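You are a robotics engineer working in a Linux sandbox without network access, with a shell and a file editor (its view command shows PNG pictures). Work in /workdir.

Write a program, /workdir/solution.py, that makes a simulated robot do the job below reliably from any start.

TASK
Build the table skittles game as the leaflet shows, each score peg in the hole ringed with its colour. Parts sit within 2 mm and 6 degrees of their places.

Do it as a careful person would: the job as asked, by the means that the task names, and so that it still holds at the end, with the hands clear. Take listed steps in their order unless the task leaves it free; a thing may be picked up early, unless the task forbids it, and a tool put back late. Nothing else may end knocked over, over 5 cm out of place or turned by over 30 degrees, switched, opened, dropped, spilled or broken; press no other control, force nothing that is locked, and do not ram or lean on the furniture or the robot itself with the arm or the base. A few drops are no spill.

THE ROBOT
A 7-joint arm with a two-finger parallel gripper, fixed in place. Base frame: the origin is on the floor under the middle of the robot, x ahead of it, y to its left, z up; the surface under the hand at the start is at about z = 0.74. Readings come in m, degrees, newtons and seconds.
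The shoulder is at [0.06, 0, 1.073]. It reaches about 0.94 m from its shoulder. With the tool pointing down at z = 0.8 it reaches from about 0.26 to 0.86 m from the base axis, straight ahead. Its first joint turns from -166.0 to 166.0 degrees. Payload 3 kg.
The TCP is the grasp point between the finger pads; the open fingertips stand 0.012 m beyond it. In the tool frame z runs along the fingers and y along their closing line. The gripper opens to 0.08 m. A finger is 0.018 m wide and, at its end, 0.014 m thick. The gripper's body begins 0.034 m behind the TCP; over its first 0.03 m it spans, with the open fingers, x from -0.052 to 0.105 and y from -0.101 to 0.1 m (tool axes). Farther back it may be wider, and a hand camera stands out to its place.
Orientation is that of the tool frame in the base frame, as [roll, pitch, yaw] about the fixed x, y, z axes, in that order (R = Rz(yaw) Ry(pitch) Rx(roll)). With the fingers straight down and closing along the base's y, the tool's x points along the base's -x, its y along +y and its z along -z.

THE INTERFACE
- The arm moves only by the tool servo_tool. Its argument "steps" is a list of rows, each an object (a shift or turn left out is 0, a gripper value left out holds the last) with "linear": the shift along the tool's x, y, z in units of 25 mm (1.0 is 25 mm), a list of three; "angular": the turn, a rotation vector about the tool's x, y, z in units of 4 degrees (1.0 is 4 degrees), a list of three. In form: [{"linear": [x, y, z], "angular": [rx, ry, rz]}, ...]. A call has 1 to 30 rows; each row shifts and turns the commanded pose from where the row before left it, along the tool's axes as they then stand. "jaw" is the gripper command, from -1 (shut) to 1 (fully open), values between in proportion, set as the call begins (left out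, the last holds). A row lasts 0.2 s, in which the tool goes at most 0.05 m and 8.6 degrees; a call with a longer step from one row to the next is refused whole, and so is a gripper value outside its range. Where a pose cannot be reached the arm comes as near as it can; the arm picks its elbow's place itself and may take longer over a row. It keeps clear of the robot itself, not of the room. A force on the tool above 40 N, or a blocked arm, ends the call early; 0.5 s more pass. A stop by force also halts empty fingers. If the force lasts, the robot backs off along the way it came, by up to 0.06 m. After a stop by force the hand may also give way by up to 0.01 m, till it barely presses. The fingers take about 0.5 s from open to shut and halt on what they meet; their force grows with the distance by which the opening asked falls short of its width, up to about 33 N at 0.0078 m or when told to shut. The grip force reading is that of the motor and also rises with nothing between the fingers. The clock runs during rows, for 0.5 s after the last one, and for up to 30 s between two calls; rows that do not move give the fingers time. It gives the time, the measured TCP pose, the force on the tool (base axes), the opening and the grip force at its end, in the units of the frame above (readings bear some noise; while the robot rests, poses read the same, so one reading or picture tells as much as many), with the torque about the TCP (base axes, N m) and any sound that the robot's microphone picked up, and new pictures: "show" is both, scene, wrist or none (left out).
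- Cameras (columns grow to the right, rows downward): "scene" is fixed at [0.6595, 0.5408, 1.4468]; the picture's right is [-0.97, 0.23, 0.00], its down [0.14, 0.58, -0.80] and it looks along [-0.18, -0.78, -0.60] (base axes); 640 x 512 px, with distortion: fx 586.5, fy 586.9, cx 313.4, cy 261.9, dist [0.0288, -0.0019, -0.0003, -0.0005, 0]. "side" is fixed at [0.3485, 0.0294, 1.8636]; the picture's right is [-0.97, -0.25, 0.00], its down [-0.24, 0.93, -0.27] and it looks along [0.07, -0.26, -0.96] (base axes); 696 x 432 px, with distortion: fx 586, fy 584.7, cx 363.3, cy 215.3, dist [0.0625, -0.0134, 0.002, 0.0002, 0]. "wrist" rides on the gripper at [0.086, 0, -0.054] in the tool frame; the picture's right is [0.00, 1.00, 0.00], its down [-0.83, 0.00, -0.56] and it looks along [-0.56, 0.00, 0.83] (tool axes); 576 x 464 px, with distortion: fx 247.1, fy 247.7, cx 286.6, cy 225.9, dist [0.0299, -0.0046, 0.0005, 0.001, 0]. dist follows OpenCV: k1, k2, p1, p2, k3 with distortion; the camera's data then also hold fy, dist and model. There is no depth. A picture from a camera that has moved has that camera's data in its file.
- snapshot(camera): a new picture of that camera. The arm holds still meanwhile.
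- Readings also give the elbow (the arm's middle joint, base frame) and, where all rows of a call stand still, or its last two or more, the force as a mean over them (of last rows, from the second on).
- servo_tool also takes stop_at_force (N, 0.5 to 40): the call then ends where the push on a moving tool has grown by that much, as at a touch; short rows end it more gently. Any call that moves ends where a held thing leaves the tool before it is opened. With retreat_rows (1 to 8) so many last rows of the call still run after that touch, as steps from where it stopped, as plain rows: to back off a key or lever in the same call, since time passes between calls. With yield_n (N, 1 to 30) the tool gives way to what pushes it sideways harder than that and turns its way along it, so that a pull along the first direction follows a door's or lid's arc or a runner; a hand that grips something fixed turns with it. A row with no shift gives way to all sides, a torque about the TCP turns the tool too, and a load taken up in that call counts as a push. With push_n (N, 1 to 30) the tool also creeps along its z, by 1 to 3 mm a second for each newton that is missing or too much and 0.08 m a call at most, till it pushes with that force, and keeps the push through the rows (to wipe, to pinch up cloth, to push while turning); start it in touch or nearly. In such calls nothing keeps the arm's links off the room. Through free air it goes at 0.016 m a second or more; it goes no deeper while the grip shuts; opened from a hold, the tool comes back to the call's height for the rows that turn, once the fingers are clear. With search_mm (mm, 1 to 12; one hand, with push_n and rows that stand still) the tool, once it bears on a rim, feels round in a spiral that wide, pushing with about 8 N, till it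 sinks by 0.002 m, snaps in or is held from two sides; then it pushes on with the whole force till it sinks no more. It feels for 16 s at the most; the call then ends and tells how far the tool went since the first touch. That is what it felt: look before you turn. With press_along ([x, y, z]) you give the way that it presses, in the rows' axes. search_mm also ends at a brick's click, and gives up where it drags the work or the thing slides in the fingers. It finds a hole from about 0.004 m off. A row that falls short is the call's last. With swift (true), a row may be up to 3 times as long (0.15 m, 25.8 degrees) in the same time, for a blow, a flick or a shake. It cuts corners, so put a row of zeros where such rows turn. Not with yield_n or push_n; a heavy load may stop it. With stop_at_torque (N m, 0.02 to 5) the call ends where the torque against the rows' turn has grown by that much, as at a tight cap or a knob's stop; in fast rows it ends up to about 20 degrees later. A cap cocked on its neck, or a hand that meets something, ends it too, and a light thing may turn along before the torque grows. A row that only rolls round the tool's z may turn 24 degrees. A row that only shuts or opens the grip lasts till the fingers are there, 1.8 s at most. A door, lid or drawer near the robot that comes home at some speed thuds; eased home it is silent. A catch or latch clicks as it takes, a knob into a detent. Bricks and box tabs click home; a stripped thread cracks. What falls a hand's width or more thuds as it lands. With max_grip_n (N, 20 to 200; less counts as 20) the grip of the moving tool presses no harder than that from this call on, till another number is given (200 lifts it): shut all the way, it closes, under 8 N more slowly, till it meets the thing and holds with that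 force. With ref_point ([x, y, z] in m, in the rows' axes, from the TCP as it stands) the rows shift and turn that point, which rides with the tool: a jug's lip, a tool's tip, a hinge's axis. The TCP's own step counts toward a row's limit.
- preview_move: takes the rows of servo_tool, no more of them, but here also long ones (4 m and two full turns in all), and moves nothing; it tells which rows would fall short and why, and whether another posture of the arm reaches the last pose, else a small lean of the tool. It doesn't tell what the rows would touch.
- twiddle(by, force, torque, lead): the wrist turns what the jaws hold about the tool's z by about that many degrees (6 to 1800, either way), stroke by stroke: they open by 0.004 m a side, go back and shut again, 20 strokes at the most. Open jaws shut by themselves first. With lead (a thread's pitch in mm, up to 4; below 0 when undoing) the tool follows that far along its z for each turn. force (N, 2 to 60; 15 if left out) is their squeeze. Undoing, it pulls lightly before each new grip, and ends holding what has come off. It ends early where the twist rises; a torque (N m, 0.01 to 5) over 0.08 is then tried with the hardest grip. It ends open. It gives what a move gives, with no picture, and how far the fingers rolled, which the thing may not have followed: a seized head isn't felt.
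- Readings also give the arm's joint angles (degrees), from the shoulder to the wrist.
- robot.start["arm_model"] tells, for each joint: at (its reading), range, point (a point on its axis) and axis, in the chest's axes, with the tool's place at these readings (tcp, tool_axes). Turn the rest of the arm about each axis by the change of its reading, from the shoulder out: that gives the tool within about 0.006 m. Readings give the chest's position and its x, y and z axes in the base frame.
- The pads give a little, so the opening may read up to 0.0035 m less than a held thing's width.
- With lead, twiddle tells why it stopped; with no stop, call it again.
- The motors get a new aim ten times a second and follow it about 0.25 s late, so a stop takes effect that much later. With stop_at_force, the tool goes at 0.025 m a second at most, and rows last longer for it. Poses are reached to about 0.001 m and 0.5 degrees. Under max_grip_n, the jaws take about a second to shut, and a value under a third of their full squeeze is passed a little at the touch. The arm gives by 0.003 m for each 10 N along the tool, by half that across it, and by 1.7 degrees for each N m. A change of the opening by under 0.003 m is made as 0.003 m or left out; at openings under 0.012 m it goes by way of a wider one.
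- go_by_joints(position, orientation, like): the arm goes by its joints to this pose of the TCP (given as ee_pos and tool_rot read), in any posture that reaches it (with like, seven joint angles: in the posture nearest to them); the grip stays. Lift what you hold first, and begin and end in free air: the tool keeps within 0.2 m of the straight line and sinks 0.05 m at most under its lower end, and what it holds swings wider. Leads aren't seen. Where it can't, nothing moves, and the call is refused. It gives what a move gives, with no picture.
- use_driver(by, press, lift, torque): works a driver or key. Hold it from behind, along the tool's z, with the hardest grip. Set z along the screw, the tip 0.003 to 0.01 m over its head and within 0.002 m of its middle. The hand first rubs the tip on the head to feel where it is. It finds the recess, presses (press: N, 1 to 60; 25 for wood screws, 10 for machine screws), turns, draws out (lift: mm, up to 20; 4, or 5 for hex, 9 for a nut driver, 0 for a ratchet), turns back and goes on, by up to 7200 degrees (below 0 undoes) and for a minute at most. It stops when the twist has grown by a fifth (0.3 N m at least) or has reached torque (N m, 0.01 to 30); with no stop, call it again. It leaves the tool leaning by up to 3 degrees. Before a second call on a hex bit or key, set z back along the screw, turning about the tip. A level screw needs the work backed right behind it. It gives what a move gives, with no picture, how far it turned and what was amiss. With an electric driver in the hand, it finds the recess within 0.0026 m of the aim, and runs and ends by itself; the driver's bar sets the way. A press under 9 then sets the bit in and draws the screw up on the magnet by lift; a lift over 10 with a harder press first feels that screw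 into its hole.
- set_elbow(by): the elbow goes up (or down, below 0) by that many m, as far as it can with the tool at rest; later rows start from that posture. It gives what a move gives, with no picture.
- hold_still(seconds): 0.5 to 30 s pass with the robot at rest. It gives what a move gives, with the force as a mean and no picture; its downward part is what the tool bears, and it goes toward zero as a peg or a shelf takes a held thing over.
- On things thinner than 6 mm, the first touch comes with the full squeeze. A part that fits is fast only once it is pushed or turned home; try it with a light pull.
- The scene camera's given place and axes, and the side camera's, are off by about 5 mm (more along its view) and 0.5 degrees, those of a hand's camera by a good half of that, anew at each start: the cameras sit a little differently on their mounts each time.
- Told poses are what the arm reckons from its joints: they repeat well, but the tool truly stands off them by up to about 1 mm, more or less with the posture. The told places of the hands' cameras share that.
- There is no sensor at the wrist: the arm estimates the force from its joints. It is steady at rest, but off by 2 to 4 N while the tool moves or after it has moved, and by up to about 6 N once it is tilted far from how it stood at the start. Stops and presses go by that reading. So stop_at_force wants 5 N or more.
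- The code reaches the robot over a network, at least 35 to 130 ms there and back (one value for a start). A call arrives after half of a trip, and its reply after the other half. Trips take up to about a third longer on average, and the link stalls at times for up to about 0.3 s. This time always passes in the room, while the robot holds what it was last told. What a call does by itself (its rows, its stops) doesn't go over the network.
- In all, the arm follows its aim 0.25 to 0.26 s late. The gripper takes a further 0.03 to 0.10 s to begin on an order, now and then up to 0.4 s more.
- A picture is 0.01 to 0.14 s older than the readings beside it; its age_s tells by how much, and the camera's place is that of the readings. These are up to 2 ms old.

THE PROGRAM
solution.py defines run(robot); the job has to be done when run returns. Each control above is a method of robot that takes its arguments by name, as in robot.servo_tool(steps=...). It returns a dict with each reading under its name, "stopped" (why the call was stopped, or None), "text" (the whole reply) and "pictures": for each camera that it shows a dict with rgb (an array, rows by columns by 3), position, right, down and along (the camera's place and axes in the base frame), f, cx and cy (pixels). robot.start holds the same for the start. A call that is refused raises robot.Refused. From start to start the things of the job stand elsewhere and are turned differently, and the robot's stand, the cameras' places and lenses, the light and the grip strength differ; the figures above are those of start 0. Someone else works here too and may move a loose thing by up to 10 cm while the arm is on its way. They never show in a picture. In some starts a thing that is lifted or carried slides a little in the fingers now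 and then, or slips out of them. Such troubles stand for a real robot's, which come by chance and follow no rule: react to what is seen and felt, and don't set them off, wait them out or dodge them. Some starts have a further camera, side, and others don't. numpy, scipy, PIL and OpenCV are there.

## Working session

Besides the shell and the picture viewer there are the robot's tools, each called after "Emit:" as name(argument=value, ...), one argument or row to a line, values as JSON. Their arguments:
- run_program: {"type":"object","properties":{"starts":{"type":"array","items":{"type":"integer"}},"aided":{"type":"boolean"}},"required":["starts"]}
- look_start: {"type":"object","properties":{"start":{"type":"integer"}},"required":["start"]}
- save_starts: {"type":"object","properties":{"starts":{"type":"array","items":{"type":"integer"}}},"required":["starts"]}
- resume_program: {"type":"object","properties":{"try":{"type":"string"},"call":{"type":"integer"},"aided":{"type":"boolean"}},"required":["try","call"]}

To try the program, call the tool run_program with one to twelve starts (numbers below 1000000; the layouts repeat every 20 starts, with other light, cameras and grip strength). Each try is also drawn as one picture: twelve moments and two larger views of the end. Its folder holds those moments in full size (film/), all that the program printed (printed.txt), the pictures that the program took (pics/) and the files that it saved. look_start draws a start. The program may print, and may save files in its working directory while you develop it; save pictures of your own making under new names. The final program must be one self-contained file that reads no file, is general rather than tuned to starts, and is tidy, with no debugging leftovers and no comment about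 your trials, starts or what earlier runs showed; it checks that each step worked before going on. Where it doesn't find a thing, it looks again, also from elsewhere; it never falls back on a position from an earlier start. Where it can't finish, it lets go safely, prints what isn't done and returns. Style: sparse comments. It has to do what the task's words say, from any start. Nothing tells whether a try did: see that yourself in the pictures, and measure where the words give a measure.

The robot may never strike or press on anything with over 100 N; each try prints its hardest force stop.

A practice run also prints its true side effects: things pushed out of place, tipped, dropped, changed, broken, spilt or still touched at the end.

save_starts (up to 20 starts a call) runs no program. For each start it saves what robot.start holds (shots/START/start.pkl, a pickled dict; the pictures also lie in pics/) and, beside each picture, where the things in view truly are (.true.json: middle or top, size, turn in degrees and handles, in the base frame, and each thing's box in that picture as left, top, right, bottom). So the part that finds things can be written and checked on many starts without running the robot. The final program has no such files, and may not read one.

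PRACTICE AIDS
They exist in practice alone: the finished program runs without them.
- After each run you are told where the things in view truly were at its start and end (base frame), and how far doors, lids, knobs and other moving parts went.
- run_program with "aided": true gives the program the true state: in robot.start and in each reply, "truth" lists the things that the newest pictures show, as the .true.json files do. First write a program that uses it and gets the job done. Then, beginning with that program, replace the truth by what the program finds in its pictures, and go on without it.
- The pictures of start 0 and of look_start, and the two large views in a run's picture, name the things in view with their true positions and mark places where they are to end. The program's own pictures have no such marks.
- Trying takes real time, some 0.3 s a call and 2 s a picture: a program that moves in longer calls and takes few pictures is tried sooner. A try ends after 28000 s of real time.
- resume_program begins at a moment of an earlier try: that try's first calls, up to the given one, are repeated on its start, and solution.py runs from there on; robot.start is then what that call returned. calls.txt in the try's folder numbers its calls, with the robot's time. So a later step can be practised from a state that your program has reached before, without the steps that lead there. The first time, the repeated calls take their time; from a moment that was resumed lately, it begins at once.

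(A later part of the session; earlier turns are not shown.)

```bash
cd /workdir; cat dev/src/g_job.py
```

```text
# ---------------------------------------------------------------- looking

TABLE_HEIGHT = 740
WHOLE_BENCH = (-520, -225), (560, 240)


class Lookout:
    """Keeps the picture of the bench true."""

    def __init__(self, robot):
        self.robot, self.arm, self.bench = robot, Arm(robot), Bench()
        self.held = self.hold = None  # the part in the hand and its pose in the tool frame
        self.span = self.slant = 0  # its width between the pads; how far the hand has leant with it
        self.surveys = 0
        self.arm.job = self  # DEV

    def clear(self, poses):
        return self.bench.air_is_clear(poses, self.held, self.hold)

    def look(self, sights):
        """Takes a picture for each (target, yaw, tilt, distance) from the nearest pose in reach."""
        arm, views = self.arm, []
        for target, yaw, tilt, distance in sights:
            target = np.array(target, float)
            off = wrap(arm.outward(target) - yaw)
            ways = sorted(itertools.product((0, 0.3, 0.6, 1), (0, 10, 20, 30, -10, -25), (0, 30, 70)),
                          key=lambda w: abs(w[0] * off) * 0.3 + abs(w[1]) + w[2] / 3)
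            poses = [arm.sight(target, yaw + a * off, tilt + b, distance + c) for a, b, c in ways]
            for T, reached in zip(poses, arm.solve(poses)[1]):
                if reached and norm(T[:2, 3] - arm.shoulder[:2]) > 300 and self.clear([T]):
                    arm.travel(T, self.clear, None if self.held else 80, look=True)
                    views.append(arm.view())
                    break
        return views

    def spot_from_above(self, distance):
        """The board's pose in a picture of where it is thought to be, or None."""
        middle = apply(self.bench.board, BOARD.middle)
        for view in self.look([(middle, 90, 20, distance)]):
            T, score = spot_board(view, middle, distance / 2, BOARD_TOP, distance / 170)
            print("   spot", twist(T)[[0, 1, 5]], score)  # DEV
            if score > 0.75:
                return T
        return None

    def find_board(self):
        """Sets the bench frame by the board, as the fixed cameras or else the hand's camera see it."""
        arm = self.arm
        found = [spot_board(View(picture, told_camera(picture)), X * 300, 750, TABLE_HEIGHT + BOARD_TOP, 4)
                 for name, picture in self.robot.start["pictures"].items() if name != "wrist"]
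        guesses = [(T, 280) for T, score in sorted(found, key=lambda f: -f[1]) if score > 0.8]
        guesses += [(spin(Z, turn) @ shift(520, 0, TABLE_HEIGHT) @ spin(Z, -90), 480)
                    for turn in (0, 35, 70, -35, -70)]
        for arm.frame, distance in guesses:
            T = self.spot_from_above(distance)
            if T is not None:
                arm.frame = arm.frame @ T
                return
        raise Trouble("the board was not found")

    def calibrate(self, views, spread, reaches):
        """Corrects the bench frame and the camera's mount so that all views agree on the board."""
        sigma = np.array([5, 5, 5, 0.1, 0.1, 2, 3, 3, 6, 0.5, 0.5, 0.5]) * spread
        x, met, count = fit(BOARD, views, lambda x, v: inv(v.camera @ motion(x[6:])) @ motion(x[:6]), sigma, reaches)
        print("   cal", x, met @ count / count.sum())  # DEV
        if met @ count < 0.5 * max(count.sum(), 500):
            raise Trouble("the board's marks were not seen clearly")
        frame, mount = motion(x[:6]), motion(x[6:])
        self.arm.frame, self.arm.mount = self.arm.frame @ frame, self.arm.mount @ mount
        return [view.corrected(frame, mount) for view in views]

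    def survey(self):
        """Pictures of the whole bench, each time from somewhat other places."""
        aside = (0, 1, -1)[self.surveys % 3]
        self.surveys += 1
        row = np.array([-430, -310, -170, 0, 170, 290, 400, 490]) + 30 * aside
        return self.look([((x, -90, 20), 90 + 35 * aside, 20, 300) for x in row] +
                         [((x, 90, 20), 90 + 35 * aside, 25, 280) for x in row[::-1]])

    def get_bearings(self):
        """Finds the board, the leaflet and the parts."""
        arm, bench = self.arm, self.bench
        self.find_board()
        sights = (0, 12, 210), (-75, 25, 190), (-30, 45, 190), (20, 28, 160), (75, 40, 200), (125, 22, 210)
        close = self.look([(BOARD.middle, 90 + yaw, tilt, distance) for yaw, tilt, distance in sights])
        close = self.calibrate(close, 1, (8, 5, 3, 1.5, 1.5))
        bench.seats = list_seats(read_rings(close))
        views = self.calibrate(close + self.survey(), 0.4, (3, 2, 1.5, 1.5))[len(close):]
        arm.lighting = read_lighting(views, bench.board)
        for view in views:
            view.lighting = arm.lighting
        bench.leaflet = spot_leaflet(views)
        self.update(views, *WHOLE_BENCH)

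    def update(self, views, low, high):
        """Checks the loose parts that the views show between low and high, and seeks the missing ones."""
        bench = self.bench
        for part in bench.loose():
            if not over(part.middle, low, high) or len(part.covers(views, bench.parts)) < 2:
                continue
            found = Part(part.name, part.pose)
            found.converge(views, [p for p in bench.parts if p is not part], bench.board)
            found.settle()
            if found.quality < 0.3:
                print("   gone", part.name, part.middle, found.quality)  # DEV
                bench.parts.remove(part)
            elif part.apart(found.pose) > 3:
                print("   shifted", part.name, part.middle, found.middle, part.apart(found.pose), found.quality)  # DEV
                bench.parts[bench.parts.index(part)] = found
        if bench.missing():
            n = len(bench.parts)  # DEV
            bench.parts += detect(views, bench.missing(), low, high, bench, bench.parts)
            print("   found", [(p.name, p.middle.round(), round(p.tilt), round(p.quality, 2)) for p in bench.parts[n:] if n or p.tilt > 2 or p.quality < 0.45], dict(bench.missing()))  # DEV

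    def inspect(self, part):
        """Looks at a loose part from three sides, to know exactly how it lies or where it has gone."""
        bench, middle = self.bench, part.middle
        views = self.look([(middle, self.arm.outward(middle) + yaw, 38, 190) for yaw in (-65, 55, 175)])
        before = part.pose  # DEV
        part.converge(views, bench.parts, bench.board)
        if part.quality < 0.3:
            print("   lost", part.name, middle, part.quality)  # DEV
            bench.parts.remove(part)
        else:
            part.refine(views, bench.parts)
            print("   inspect %s %s t%.1f q%.2f moved %.1f sure %.2f" % (part.name, part.middle.round(), part.tilt, part.quality, part.apart(before), getattr(part, "sure", 0)))  # DEV
        self.update(views, middle[:2] - 140, middle[:2] + 140)
        for other in bench.loose():
            other.inspected |= norm(other.middle - middle) < 25

    def track_board(self, views, looseness=1):
        """Follows the board, which lies loose. Returns False if its marks are not where they should show."""
        bench, shapes = self.bench, [(p.shape, p.pose) for p in self.bench.parts]

        def moved(x):
            return bench.board @ shift(*x[:2]) @ spin(Z, x[2])

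        x, met, count = fit(BOARD, views, lambda x, v: v.inverse @ moved(x), np.array([1, 1, 0.4]) * looseness,
                            (3 * looseness, 3, 2, 1.5), [v.clear_of(v.eye - Z * 2000, shapes) for v in views])
        seen = met @ count > max(0.5 * count.sum(), 10)
        NOTE.append("b(%.1f %.1f %.1f|%.2f %d)" % (*x, met @ count / max(count.sum(), 1), count.sum()))  # DEV
        if seen:
            bench.move_board(moved(x))
        return seen or count.sum() < 20

    def audit(self):
        """Looks at the game from all sides; parts that are not in their seats count as loose again."""
        bench = self.bench
        middle = apply(bench.board, BOARD.middle)
        views = self.look([(middle, self.arm.outward(middle) + yaw, 32, 240) for yaw in (-70, 10, 90, 175)])
        if not self.track_board(views, 3):
            T = self.spot_from_above(320)
            if T is None:
                raise Trouble("the board was not found again")
            bench.move_board(T)
            self.track_board(views, 3)
        for part in bench.parts:
            if part.seat is not None and not part.is_there(views, bench.parts):
                print(f"The {part.name} is out of its place.")
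                part.seat, part.inspected = None, False
        self.update(views, middle[:2] - 200, middle[:2] + 200)
        print("   audit", *NOTE)  # DEV
        NOTE.clear()  # DEV


# ---------------------------------------------------------------- the job

class Job(Lookout):
    def aim_at(self, move):
        """Checks from above that the part and its neighbours are as thought; returns the tool's goal."""
        arm, bench, part = self.arm, self.bench, move.part
        arm.travel(move.start.tool, self.clear, 80, look=True, above=45)
        view, found = arm.view(), Part(part.name, part.pose)
        quality = found.refit([view], (2, 2, 0, 0, 0, 2), (4, 3, 2, 1.5), [p for p in bench.parts if p is not part])
        NOTE.append("aim(%.1f q%.2f)" % (part.apart(found.pose), quality))  # DEV
        doubted = [p for p in bench.loose() if norm(p.middle - part.middle) < 200
                   and max(p.covers([view], bench.parts), default=1) < 0.17]
        if quality < 0.15 or part.apart(found.pose) > 3:
            doubted.insert(0, part)
        for other in doubted:
            if other.doubts < 2:
                other.doubts += 1
                print("   doubt", other.name, other.middle, other.covers([view], bench.parts), *NOTE)  # DEV
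                self.inspect(other)
                return None
        return found.pose @ inv(part.pose) @ move.start.tool if part not in doubted else move.start.tool

    def take(self, move, tool):
        arm, part = self.arm, move.part
        arm.follow([shift(z=arm.goal[2, 3] - tool[2, 3]) @ tool], move.start.opening, rest=2)
        if not arm.move(shift(z=8) @ tool, 5, stop_at_force=10):
            arm.move(tool, 2, stop_at_force=10)
        NOTE.append("t%s" % twist(inv(tool) @ arm.tool)[:3].round(1))  # DEV
        if not arm.near(tool):
            part.failed.append(tool)
            raise Trouble(f"the way to the {part.name} was blocked")
        arm.follow([], 0, rest=3)
        NOTE.append("w%.1f" % arm.width)  # DEV
        if not -3.5 < arm.width - move.grip.width < 1.5:
            part.failed.append(tool)
            self.let_go(move.start.opening)
            raise Trouble(f"the fingers did not close squarely on the {part.name}")
        miss = twist(inv(arm.tool) @ tool) * [1, 0, 1, 0, 1, 0]
        self.held, self.hold = part, motion(miss) @ inv(move.grip.pose)
        self.span, self.slant = move.grip.width, abs(tool[2, 0])

    def let_go(self, opening):
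        """Opens the fingers and rises clear of what they held."""
        arm = self.arm
        arm.follow([], opening, rest=2)
        self.held = None
        arm.move(shift(z=55) @ arm.goal, 15, look=True)

    @property
    def is_holding(self):
        return self.held is not None and self.arm.width > self.span - 4

    def fit_held(self, start, sigma, reaches):
        """How well the held part fits the picture near the hold start, and its hold after the fit."""
        arm, part = self.arm, Part(self.held.name, self.arm.tool @ start)
        return part.refit([arm.view()], sigma, reaches, axes=arm.tool), inv(arm.tool) @ part.pose

    def find_held(self, margin):
        """The hold, and another one if the picture shows by this margin that the part has slid."""
        if not self.is_holding:
            raise Trouble(f"the {self.held.name} slipped from the fingers")
        quality, hold = self.fit_held(self.hold, (0.6, 0.3, 0.5, 0, 0.7, 0), (3, 2, 1.5))
        # Between the pads it can slide downward and turn.
        self.slant = max(self.slant, abs(self.arm.tool[2, 0]))
        sigma = (0.7 + 5 * self.slant, 0.3, 6, 0, 8, 0)
        starts = [(0, 0), (6, 0), (0, 10), (0, -10), (0, 22), (0, -22)][:1 if quality > 0.6 else 6]
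        better, slid = max((self.fit_held(shift(z=depth) @ spin(Y, turn) @ self.hold, sigma, (14, 9, 5, 3, 2, 1.5))
                            for depth, turn in starts), key=lambda f: f[0])
        has_slid = better > max(quality + margin, 0.3)
        NOTE.append("%s(%.1f %.1f %.1f q%.2f/%.2f)" % ("SLID" if has_slid else "h", *twist((slid if has_slid else hold) @ inv(self.hold))[[0, 2, 4]], quality, better))  # DEV
        return hold, slid if has_slid else None

    def measure_hold(self):
        """Looks at the held part against the plain mat, where it shows best."""
        spot = Planner(self.arm, self.bench, self.held).bare_spot()
        self.look([(spot, self.arm.outward(spot), 34, 240)])
        NOTE.append("MAT")  # DEV
        slid = self.find_held(0.08)[1]
        if slid is not None:
            self.hold = slid

    def carry(self, targets, above):
        """Brings the held part to this height above the best of the targets; returns the stance and hold there."""
        arm = self.arm
        for measured in (False, True):
            end = Planner(arm, self.bench, self.held).leave(self.hold, self.span, targets)
            if end.tool is None:
                raise Trouble(f"there is no room to leave the {self.held.name} as it is held")
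            arm.travel(end.tool, self.clear, look=True, above=above)
            hold, slid = self.find_held(0.15)
            if slid is None or measured:
                return end, hold
            self.measure_hold()

    def lower(self, home, hold, depth):
        """Lines the held part up just over its seat and lowers it till it bears. Returns what is left to go."""
        arm, foot = self.arm, apply(hold, self.held.shape.hulls[0])
        for height in (4, 3, 2.4, 1.9, 1.5):
            stopped = arm.move(shift(z=depth + height) @ home, stop_at_force=8)
            NOTE.append("%.1f" % norm((apply(arm.tool, foot) - apply(home, foot))[:, :2], axis=1).max())  # DEV
            if stopped or norm((apply(arm.tool, foot) - apply(home, foot))[:, :2], axis=1).max() < 0.3:
                break
        arm.move(shift(z=-7) @ home, 2, rest=0, stop_at_force=8)
        NOTE.append("end%s F%.0f" % ((arm.tool[:3, 3] - home[:3, 3]).round(1), arm.force[2]))  # DEV
        if arm.tool[2, 3] > home[2, 3] + 1.5 and depth > 5 and self.is_holding:
            arm.follow([], rest=3, push_n=12, search_mm=2, press_along=(-arm.tool[2, :3]).tolist())
            NOTE.append("SEARCH%s" % (arm.tool[:3, 3] - home[:3, 3]).round(1))  # DEV
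        return arm.tool[2, 3] - home[2, 3]

    def insert(self, seat, nudge):
        """Puts the held part into the seat, aiming off by nudge along the pads. Returns whether it went in."""
        arm, bench, part = self.arm, self.bench, self.held
        end, hold = self.carry([(0, bench.board @ seat.pose)], seat.depth + 20)
        place = inv(bench.board) @ end.part_pose
        if not self.track_board([arm.view()]) and not self.track_board([arm.view()], 4):
            raise Trouble("the board is not where it was")
        entry = shift(z=seat.depth + 7) @ bench.board @ place @ inv(hold)
        path = [shift(z=arm.goal[2, 3] - entry[2, 3]) @ entry]
        if arm.follow(path + arm.line(path[0], entry, 5), look=True, stop_at_force=10):
            raise Trouble(f"something is in the way of the {seat.name}")
        self.track_board([arm.view()])
        left = self.lower(bench.board @ place @ inv(hold) @ shift(nudge), hold, seat.depth)
        if left > min(seat.depth / 2, 4) or not self.is_holding:
            return False
        arm.follow([arm.tool], rest=0)
        part.pose, part.seat = bench.board @ place, next((k for k, s in enumerate(bench.seats) if s is seat), None)
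        self.let_go(end.opening)
        if not self.track_board([arm.view()]) and not self.track_board([arm.view()], 4) \
                or not part.is_there([arm.view()], bench.parts):
            self.audit()
        return True

    def set_down(self, targets):
        """Leaves the held part at one of these free places, to be taken anew."""
        arm, part = self.arm, self.held
        end, hold = self.carry(targets, 20)
        home = end.part_pose @ inv(hold)
        if not arm.move(shift(z=6) @ home, 5, stop_at_force=8):
            arm.move(shift(z=-7) @ home, 1.5, rest=0, stop_at_force=6)
        NOTE.append("down%.1f F%.0f" % (arm.tool[2, 3] - home[2, 3], arm.force[2]))  # DEV
        if arm.tool[2, 3] > home[2, 3] + 6 or not self.is_holding:
            raise Trouble(f"the {part.name} could not be set down")
        arm.follow([arm.tool], rest=0)
        part.pose = shift(z=home[2, 3] - arm.tool[2, 3]) @ arm.tool @ hold
        part.inspected, part.doubts, part.failed = False, 0, []
        part.settle()
        self.let_go(end.opening)

    def choose(self, seat):
        """The next move toward filling the seat: strays on the board first, neighbours in the way last."""
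        bench = self.bench
        mine = [p for p in bench.loose() if p.name == bench.seats[seat].name]
        near = [p for p in bench.loose() if any(p.gap(other) < 45 for other in mine if other is not p)]
        for parts in (list(filter(bench.on_board, bench.loose())), mine, near):
            move = best_move(self.arm, bench, parts, bench.seats[seat])
            unsure = [p for p in ([move.part] if move else parts) if not p.inspected and (not move or p.is_tricky)]
            if unsure:
                return self.inspect(unsure[0])
            if move:
                return move
        raise Trouble(f"no {bench.seats[seat].name} can be taken")

    def step(self, seat):
        """Looks at what needs looking at, then moves one part."""
        for _ in range(8):
            move = self.choose(seat)
            tool = self.aim_at(move) if move else None
            if tool is not None:
                break
        else:
            raise Trouble("the parts could not be made out")
        NOTE.insert(0, "%d %.0fs %s %s p%d L%d" % (seat, self.arm.reply["time"], move.part.name, move.part.middle.round(), move.grip.pitch, norm(lean_and_yaw(tool)[0])))  # DEV
        self.take(move, tool)
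        if move.seat is None:
            return self.set_down(move.targets)
        for nudge in (0, 0, 0.8, -0.8):
            if self.insert(move.seat, nudge):
                return
            self.measure_hold()
        raise Trouble(f"the {move.part.name} would not go in")

    def free_hand(self):
        """Sets down what the hand still holds, or notes that it is lost."""
        arm, part = self.arm, self.held
        for _ in range(3):
            if not self.is_holding:
                break
            planner = Planner(arm, self.bench, part)
            as_held = pose((0, 0, 0), (arm.tool @ self.hold)[:3, :3])
            targets = [(cost + extra, T) for extra, turns in next_rests(Part(part.name, as_held)) + [(60, [as_held])]
                       for cost, T in planner.free_places(turns)]
            try:
                self.set_down(targets)
            except Trouble as trouble:
                print(f"Trouble: {trouble}.")
        if self.held:
            self.bench.parts.remove(part)
            if self.is_holding:
                arm.move(shift(z=MAT_TOP + 12 - arm.goal[2, 3]) @ arm.goal, 3, stop_at_force=6)
            self.let_go(min(arm.width + 10, 80))

    def open_seats(self):
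        return [k for k in range(len(self.bench.seats)) if all(p.seat != k for p in self.bench.parts)]

    def build(self):
        """Fills the seats in order until an audit finds them all filled or no try is left."""
        bench, tries, audited, sought = self.bench, Counter(), False, 0
        while True:
            seats = [k for k in self.open_seats() if tries[k] < 8]
            if any(bench.seats[k].name == "post" for k in self.open_seats()):
                seats = [k for k in seats if not bench.seats[k].name.endswith("rail")]
            if self.arm.reply["time"] > 2000: return  # DEV
            if not seats and audited:
                return
            try:
                sought = sought + 1 if bench.missing() else 0
                if 0 < sought <= 3:
                    self.update(self.survey(), *WHOLE_BENCH)
                elif not audited and (not seats or audited is None):
                    audited = True
                    self.audit()
                else:
                    tries[seats[0]] += 1
                    audited = False
                    self.step(seats[0])
            except (Trouble, self.robot.Refused) as trouble:
                print(f"Trouble: {trouble}.")
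                self.free_hand()
                audited = None
                for part in bench.loose():
                    part.inspected = False
            finally:  # DEV
                print(*NOTE)  # DEV
                NOTE.clear()  # DEV
                dump_state(self)  # DEV
```

```bash
cd /workdir; cat dev/src/c_view.py
```

```text
# ---------------------------------------------------------------- pictures

# Light, hue and warmth of each material as against the mat, from shade to full light.
COLOURS = {
    "mat": [(-1.5, 0.01, 0.02), (0.3, 0, -0.01)],
    "table": [(-0.3, 0.1, 0.33), (0.3, 0.08, 0.22), (0.55, 0.062, 0.14), (1, 0.052, 0.11)],
    "paper": [(0.3, 0.01, 0.07), (1, 0.01, 0.06)],
    "board": [(-0.4, -0.04, 0.46), (0.45, -0.03, 0.3), (0.65, -0.015, 0.22), (1, -0.01, 0.19)],
    "beech": [(-0.5, 0.01, 0.66), (0.4, -0.01, 0.46), (0.8, -0.01, 0.32)],
    "post": [(-2.4, 0.3, 0.84), (-1.1, 0.17, 0.77), (-0.1, 0.15, 0.53), (0.15, 0.15, 0.48)],
    "rail": [(-0.95, 0.2, 0.97), (-0.45, 0.16, 0.92), (0.2, 0.1, 0.71), (0.65, 0.06, 0.56)],
    "ivory": [(-0.7, 0.025, 0.48), (-0.4, 0.015, 0.39), (0.3, 0.01, 0.31), (0.6, 0.01, 0.2), (1, 0.015, 0.15)],
    "king": [(-1.7, 0.8, 1.52), (-0.8, 0.62, 1.45), (-0.2, 0.56, 1.17), (0.25, 0.46, 0.88)],
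    "red": [(-2.1, 1, 1.15), (-1.6, 1.3, 1.5), (-1.2, 1.32, 1.75), (-0.7, 1.24, 1.59), (0.2, 0.72, 0.78)],
    "blue": [(-2.1, 0.5, -0.65), (-1.6, 0.43, -1), (-1.1, 0.2, -1.15), (-0.35, 0.17, -1.12), (0.25, 0.11, -0.82)],
    "green": [(-1.2, -0.74, -0.23), (0.3, -0.45, -0.11)],
}
ALIKE = {("ivory", "board"): 0.1, ("ivory", "paper"): 0.3, ("beech", "board"): 0.5, ("paper", "mat"): 0}
TINTS = sorted({kind.tint for kind in KINDS.values()})
GAMMA = 2.2


def told_camera(picture):
    axes = np.c_[picture["right"], picture["down"], picture["along"]]
    return pose(np.array(picture["position"]) * 1000, Rotation.from_matrix(axes).as_matrix())


def sample(image, uv, border=cv2.BORDER_REPLICATE, how=cv2.INTER_LINEAR):
    """The image's values at a 2-d array of pixel places."""
    uv = np.clip(uv, -3000, 3000).astype(np.float32)
    return cv2.remap(image, uv, None, how, borderMode=border)


class View:
    """A picture and where it was taken from."""

    def __init__(self, picture, camera, tool=None, width=0.0, lighting=None):
        self.lighting, self.colours, self.inverse = lighting, None, inv(camera)
        self.picture, self.camera, self.tool, self.width = picture, camera, tool, width
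        self.rgb = np.asarray(picture["rgb"], np.float32) / 255
        self.free = np.zeros(self.rgb.shape[:2], np.uint8)
        self.free[3:-3, 3:-3] = 1
        if tool is not None:
            boxes = hand_boxes(width)[:7]
            boxes[6, 0, 2] = -50
            for low, high in boxes:
                self.paint(self.free, apply(tool, corners(low - 0.7, high + 0.7)), 0)

    @property
    def eye(self):
        return self.camera[:3, 3]

    def corrected(self, frame, mount):
        """The same picture after corrections to the bench frame and the camera's mount."""
        return View(self.picture, inv(frame) @ self.camera @ mount, inv(frame) @ self.tool, self.width, self.lighting)

    def lens(self, q):
        """Pixel places of points given in the camera's frame."""
        p = self.picture
        k1, k2, p1, p2, k3 = map(float, p.get("dist", np.zeros(5)))
        depth = np.maximum(q[..., 2], 1)
        x, y = q[..., 0] / depth, q[..., 1] / depth
        r = np.minimum(x * x + y * y, 3)
        gain = 1 + r * (k1 + r * (k2 + r * k3))
        xy = np.clip(x * y, -3, 3)
        u = x * gain + 2 * p1 * xy + p2 * (r + 2 * np.minimum(x * x, 3))
        v = y * gain + 2 * p2 * xy + p1 * (r + 2 * np.minimum(y * y, 3))
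        return np.stack([u * p["f"] + p["cx"], v * p.get("fy", p["f"]) + p["cy"]], -1)

    def pixels(self, points):
        camera = self.camera.astype(points.dtype) if points.dtype == np.float32 else self.camera
        return self.lens((points - camera[:3, 3]) @ camera[:3, :3])

    def paint(self, image, points, value):
        """Fills the convex hull of the points' images."""
        uv = np.clip(self.pixels(points), -3000, 3000)
        hull = cv2.convexHull(np.round(uv * 8).astype(np.int32))
        cv2.fillConvexPoly(image, hull, value, shift=3)

    def at(self, image, uv):
        flat = np.reshape(uv, (-1, 1, 2))
        if not len(flat):
            return np.zeros(uv.shape[:-1] + image.shape[2:], image.dtype)
        how = cv2.INTER_NEAREST if image.dtype == np.uint8 else cv2.INTER_LINEAR
        values = sample(image, uv if uv.ndim == 3 else flat, cv2.BORDER_CONSTANT, how)
        return values.reshape(uv.shape[:-1] + image.shape[2:])

    def mat_colour(self):
        """The mat's colour in this picture, or None where too little of it shows."""
        x, y = np.meshgrid(np.arange(MAT[0][0] + 9, MAT[1][0], 9), np.arange(MAT[0][1] + 9, MAT[1][1], 9))
        points = np.stack([x, y, np.full_like(x, MAT_TOP)], -1).astype(float)
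        uv = self.pixels(points)
        rgb = self.at(self.rgb, uv)[(self.at(self.free, uv) > 0) & ((abs(x) > 135) | (y < -110))]
        rgb = rgb[rgb[:, 0] < rgb[:, 1] * 1.1]
        return np.median(rgb, 0) if len(rgb) > 60 else None

    def tones(self, grey):
        """Light, hue and warmth of each pixel as against the mat's usual colour."""
        mat = self.mat_colour()
        if mat is not None:
            grey = grey * np.clip(mat[1] / grey[1], 0.7, 1.4)
        r, g, b = cv2.split(np.log((cv2.GaussianBlur(self.rgb, (0, 0), 0.8) + 0.03) / np.float32(grey + 0.03)))
        return (r + g + b) / 3, r - 2 * g + b, r - b

    def likeness(self, tint):
        """For each pixel, how surely it shows this material (0 to 255)."""
        if self.colours is None:
            grey, cast = self.lighting
            light, hue, warmth = self.tones(grey)
            hue, warmth = (v - float(c) * ramp(light, -0.4, 0.4) for v, c in zip((hue, warmth), cast))
            step = np.clip((light + 3) * 50, 0, 255).astype(np.uint8)
            level = np.arange(256) / 50 - 3
            blown = ramp(np.maximum(self.rgb[..., 0], self.rgb[..., 2]), 0.95, 1) * 0.06
            match = {}
            for name, knots in COLOURS.items():
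                lights, hues, warmths = np.array(knots).T
                h, w = np.interp(level, lights, hues), np.interp(level, lights, warmths)
                beyond = (level - np.clip(level, lights[0], lights[-1])) / 0.15
                loose = 0.018 + 0.1 * abs(h) + 0.02 * abs(w) + 0.03 * np.maximum(-level - 0.5, 0)
                h, w, beyond, loose, wide = (cv2.LUT(step, np.float32(v)) for v in
                                             (h, w, beyond, loose, 0.05 + 0.08 * abs(w)))
                miss = ((hue - h) / (loose + blown)) ** 2 + ((warmth - w) / (wide + blown * 2)) ** 2
                match[name] = cv2.pow(1 + (miss + beyond ** 2) / 8, -5)
            self.colours = {}
            for name in [*TINTS, "paper", "green"]:
                rivals = [m * ALIKE.get((name, n), 1) for n, m in match.items() if n != name]
                share = match[name] / (match[name] + np.max(rivals, 0) + 0.003)
                self.colours[name] = (share * 255).astype(np.uint8)
            # The top is beech with a green band; the holder and the rack are beech too.
            wood, limit = self.colours["beech"], np.full_like(self.free, 255)
            band = np.minimum(self.colours.pop("green"), cv2.dilate(wood, np.ones((7, 7), np.uint8)))
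            for low, high in [HOLDER, *RACK]:
                self.paint(limit, corners(np.subtract(low, 1.5), np.add(high, 1.5)), 100)
            self.colours["beech"] = np.minimum(np.maximum(wood, band), limit)
        return self.colours[tint]

    def clear_of(self, place, others):
        """Where the picture is covered neither by the hand nor by things nearer than place."""
        free = self.free.copy()
        limit = norm(place - self.eye)
        for shape, T in others:
            middle = apply(T, shape.middle)
            if norm(middle - self.eye) < limit and (middle - self.eye) @ self.camera[:3, 2] > 20:
                for hull in shape.hulls:
                    self.paint(free, apply(T, hull), 0)
        return cv2.erode(free, np.ones((3, 3), np.uint8))


def read_lighting(views, board):
    """The mat's colour, and the cast in hue and warmth that the light gives to the board."""
    grey = np.median([c for c in map(View.mat_colour, views) if c is not None], 0)
    face = apply(board, BOARD.skin[BOARD.skin[:, 2] == BOARD_TOP] * [0.9, 0.9, 1])
    light, hue, warmth = np.vstack([
        view.at(np.dstack(view.tones(grey)), view.pixels(face))[view.at(view.free, view.pixels(face)) > 0]
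        for view in views]).T
    lights, hues, warmths = np.array(COLOURS["board"]).T
    return grey, np.median([hue - np.interp(light, lights, hues), warmth - np.interp(light, lights, warmths)], 1)


def edge_profiles(view, uv, normal, reach, polarity):
    """How strong an edge lies at each offset along the normals."""
    offsets = np.arange(-reach - 2, reach + 2.01, 0.25)
    along = normal[:, ::-1] * [1, -1]
    line = uv[:, None] + normal[:, None] * offsets[:, None]
    colour = sum(sample(view.rgb, line + along[:, None] * k, how=cv2.INTER_CUBIC)
                 for k in (-0.8, 0, 0.8)) / 3
    # Blur acts on the light itself, so edges keep their places only with the gamma undone.
    light = np.maximum(colour, 0.02) ** GAMMA
    slope = ndimage.gaussian_filter1d(light, 2.0, axis=1, order=1) * 4
    slope /= GAMMA * ndimage.uniform_filter1d(light, 41, axis=1) ** (1 - 1 / GAMMA)
    if polarity is None:
        strength = np.maximum(slope[..., 1], 0) * 1.7
    else:
        grey = slope.mean(-1, keepdims=True)
        strength = norm(grey + (slope - grey) * 2, axis=-1)
    return offsets, strength, line


def fit(shape, views, placed, sigma, reaches, masks=None, tint=None):
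    """Fits a shape's edges to pictures.

    placed(x, view) is the shape's pose in the camera's frame; sigma is the prior spread of x.
    Returns x and, for each view, the share of edge points that found an edge and their number.
    """
    # A last unknown is by how many pixels light and shade make the shape seem swollen.
    sigma = np.r_[sigma, 0.5]
    x = np.zeros(len(sigma))
    masks = masks or [view.free for view in views]
    for reach in reaches:
        slopes, strengths, owner = [], [], []
        for k, (view, mask) in enumerate(zip(views, masks)):
            T = placed(x[:-1], view)
            points, across, rim = shape.outline(inv(T)[:3, 3])
            uv = view.lens(apply(T, points))
            keep = view.at(mask, uv) > 0
            if not keep.any():
                continue
            points, across, rim, uv = points[keep], across[keep], rim[keep], uv[keep]
            sight = points - inv(T)[:3, 3]
            along = view.lens(apply(T, points + 0.05 * unit(np.cross(sight, across)))) - uv
            normal = unit(along[:, ::-1] * [1, -1])
            outward = view.lens(apply(T, points + 0.05 * across)) - uv
            normal *= np.sign((normal * outward).sum(1) + 1e-12)[:, None]
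            moved = [view.lens(apply(placed(x[:-1] + d, view), points)) for d in np.eye(len(x) - 1) * 0.01]
            slopes.append(np.stack([((m - uv) * normal).sum(1) * 100 for m in moved] + [np.ones(len(uv))], 1))
            offsets, strength, line = edge_profiles(view, uv + normal * x[-1], normal, reach, tint)
            if tint is not None:
                like = view.at(view.likeness(tint), line) / 255
                inner, outer = np.roll(like, 6, 1), np.roll(like, -6, 1)
                gate = (0.15 + 0.85 * inner) * (1 - 0.6 * outer)
                strength = strength * np.where(rim[:, None], gate, np.maximum(inner, outer) * 0.7 + 0.1)
            strengths.append(strength)
            owner.append(np.full(len(uv), k))
        if not slopes:
            return x[:-1], np.zeros(len(views)), np.zeros(len(views))
        J, S, owner = np.vstack(slopes), np.vstack(strengths), np.concatenate(owner)
        before, peak, after = S[:, 7:-9], S[:, 8:-8], S[:, 9:-7]
        where = offsets[8:-8] + 0.125 * np.clip(
            (before - after) / np.minimum(before - 2 * peak + after, -1e-9), -1, 1)
        worth = np.where((peak >= before) & (peak > after), peak / (peak + 0.04), 0)
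        step, rows = np.zeros(len(x)), np.arange(len(J))
        for spread in reach * np.array([0.7, 0.5, 0.35, 0.25, 0.2]):
            miss = where - (J @ step)[:, None]
            vote = worth / (1 + (miss / spread) ** 2)
            best = vote.argmax(1)
            weight = vote[rows, best] * worth[rows, best] / (1 + (miss[rows, best] / spread) ** 2)
            weight = weight / (0.35 * max(reach, 1.5)) ** 2
            step = np.linalg.solve(J.T @ (J * weight[:, None]) + np.diag(sigma ** -2),
                                   J.T @ (weight * where[rows, best]) - x / sigma ** 2)
        x = x + step
    met = (ramp(worth, 0.12, 0.35) * (abs(where - (J @ step)[:, None]) < 0.7)).max(1)
    count = np.bincount(owner, minlength=len(views))
    fit.swell = x[-1]  # DEV
    return x[:-1], np.bincount(owner, met, len(views)) / np.maximum(count, 1), count


def ground_map(view, centre, half, step, height):
    """The picture as seen from straight above, at this height."""
    ticks = np.arange(-half, half + step / 2, step)
    x, y = np.meshgrid(centre[0] + ticks, centre[1] + ticks)
    uv = view.pixels(np.stack([x, y, np.full_like(x, height)], -1))
    return sample(view.rgb, uv), view.at(view.free, uv)


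def board_pattern(step, yaw):
    """Brightness and colourfulness of the board from above, turned by yaw."""
    fine = np.full((361, 361, 2), (0.3, 0), np.float32)
    fine[81:280, 56:305] = 0.85, 0
    for x, y in SOCKETS:
        fine[169 + y:192 + y, 169 + x:192 + x, 0] = 0.4
    for x, y in RINGED:
        cv2.circle(fine, (180 + x, 180 + y), 8, (0.35, 1), -1)
        for i in range(4):
            cv2.circle(fine, (180 + x + 13 * i, 180 + y), 3, (0.1, 0), -1)
    mask = np.zeros((361, 361, 1), np.float32)
    mask[63:298, 32:329] = 1
    half = int(185 / step)
    M = cv2.getRotationMatrix2D((180, 180), -yaw, 1 / step)
    M[:, 2] += half - 180
    fine = np.dstack([cv2.GaussianBlur(fine, (0, 0), step * 0.6), mask])
    return cv2.warpAffine(fine, M, (2 * half + 1,) * 2)


def spot_board(view, centre, half, height, step):
    """The likeliest pose of the board within half of centre, and how well it matches."""
    rgb, free = ground_map(view, centre, half + 185, step, height)
    grey = rgb.mean(-1)
    grey = np.where(free > 0, grey, grey[free > 0].mean() if free.any() else 0).astype(np.float32)
    vivid = (rgb[..., 0] - rgb[..., 1:].max(-1)).clip(0) + (rgb[..., 2] - rgb[..., 0]).clip(0)
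    vivid = (vivid - cv2.blur(vivid, (int(60 / step),) * 2)) * free

    def match(yaw):
        light, paint, mask = cv2.split(board_pattern(step, yaw))
        light = (light - (light * mask).sum() / mask.sum()) * mask
        mean, power, cross, rings = (cv2.matchTemplate(a, b, cv2.TM_CCORR) for a, b in (
            (grey, mask), (grey * grey, mask), (grey, light), (vivid, paint)))
        spread = np.sqrt(np.maximum(power - mean ** 2 / mask.sum(), mask.sum() * 0.01))
        score = cross / spread / norm(light) + np.clip(rings / paint.sum(), -0.2, 0.2)
        row, column = np.unravel_index(score.argmax(), score.shape)
        return score[row, column], yaw, (np.array([column, row]) - (len(score) - 1) / 2) * step

    best = max(map(match, range(0, 360, 6)), key=lambda m: m[0])
    score, yaw, offset = max(map(match, best[1] + np.arange(-4, 5)), key=lambda m: m[0])
    return pose(np.r_[centre[:2] + offset, height - BOARD_TOP]) @ spin(Z, yaw), score



def read_rings(views):
    """The names of the pegs that belong in the two ringed holes."""
    redness = []
    for hole in RINGED:
        ring = np.array([np.r_[hole, BOARD_TOP] + bearing(t) * 6 for t in range(0, 360, 20)])
        red, _, blue = np.vstack([view.at(view.rgb, view.pixels(ring)) for view in views]).T
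        redness.append((red - blue).mean())
    return ["blue peg", "red peg"] if redness[0] < redness[1] else ["red peg", "blue peg"]
```

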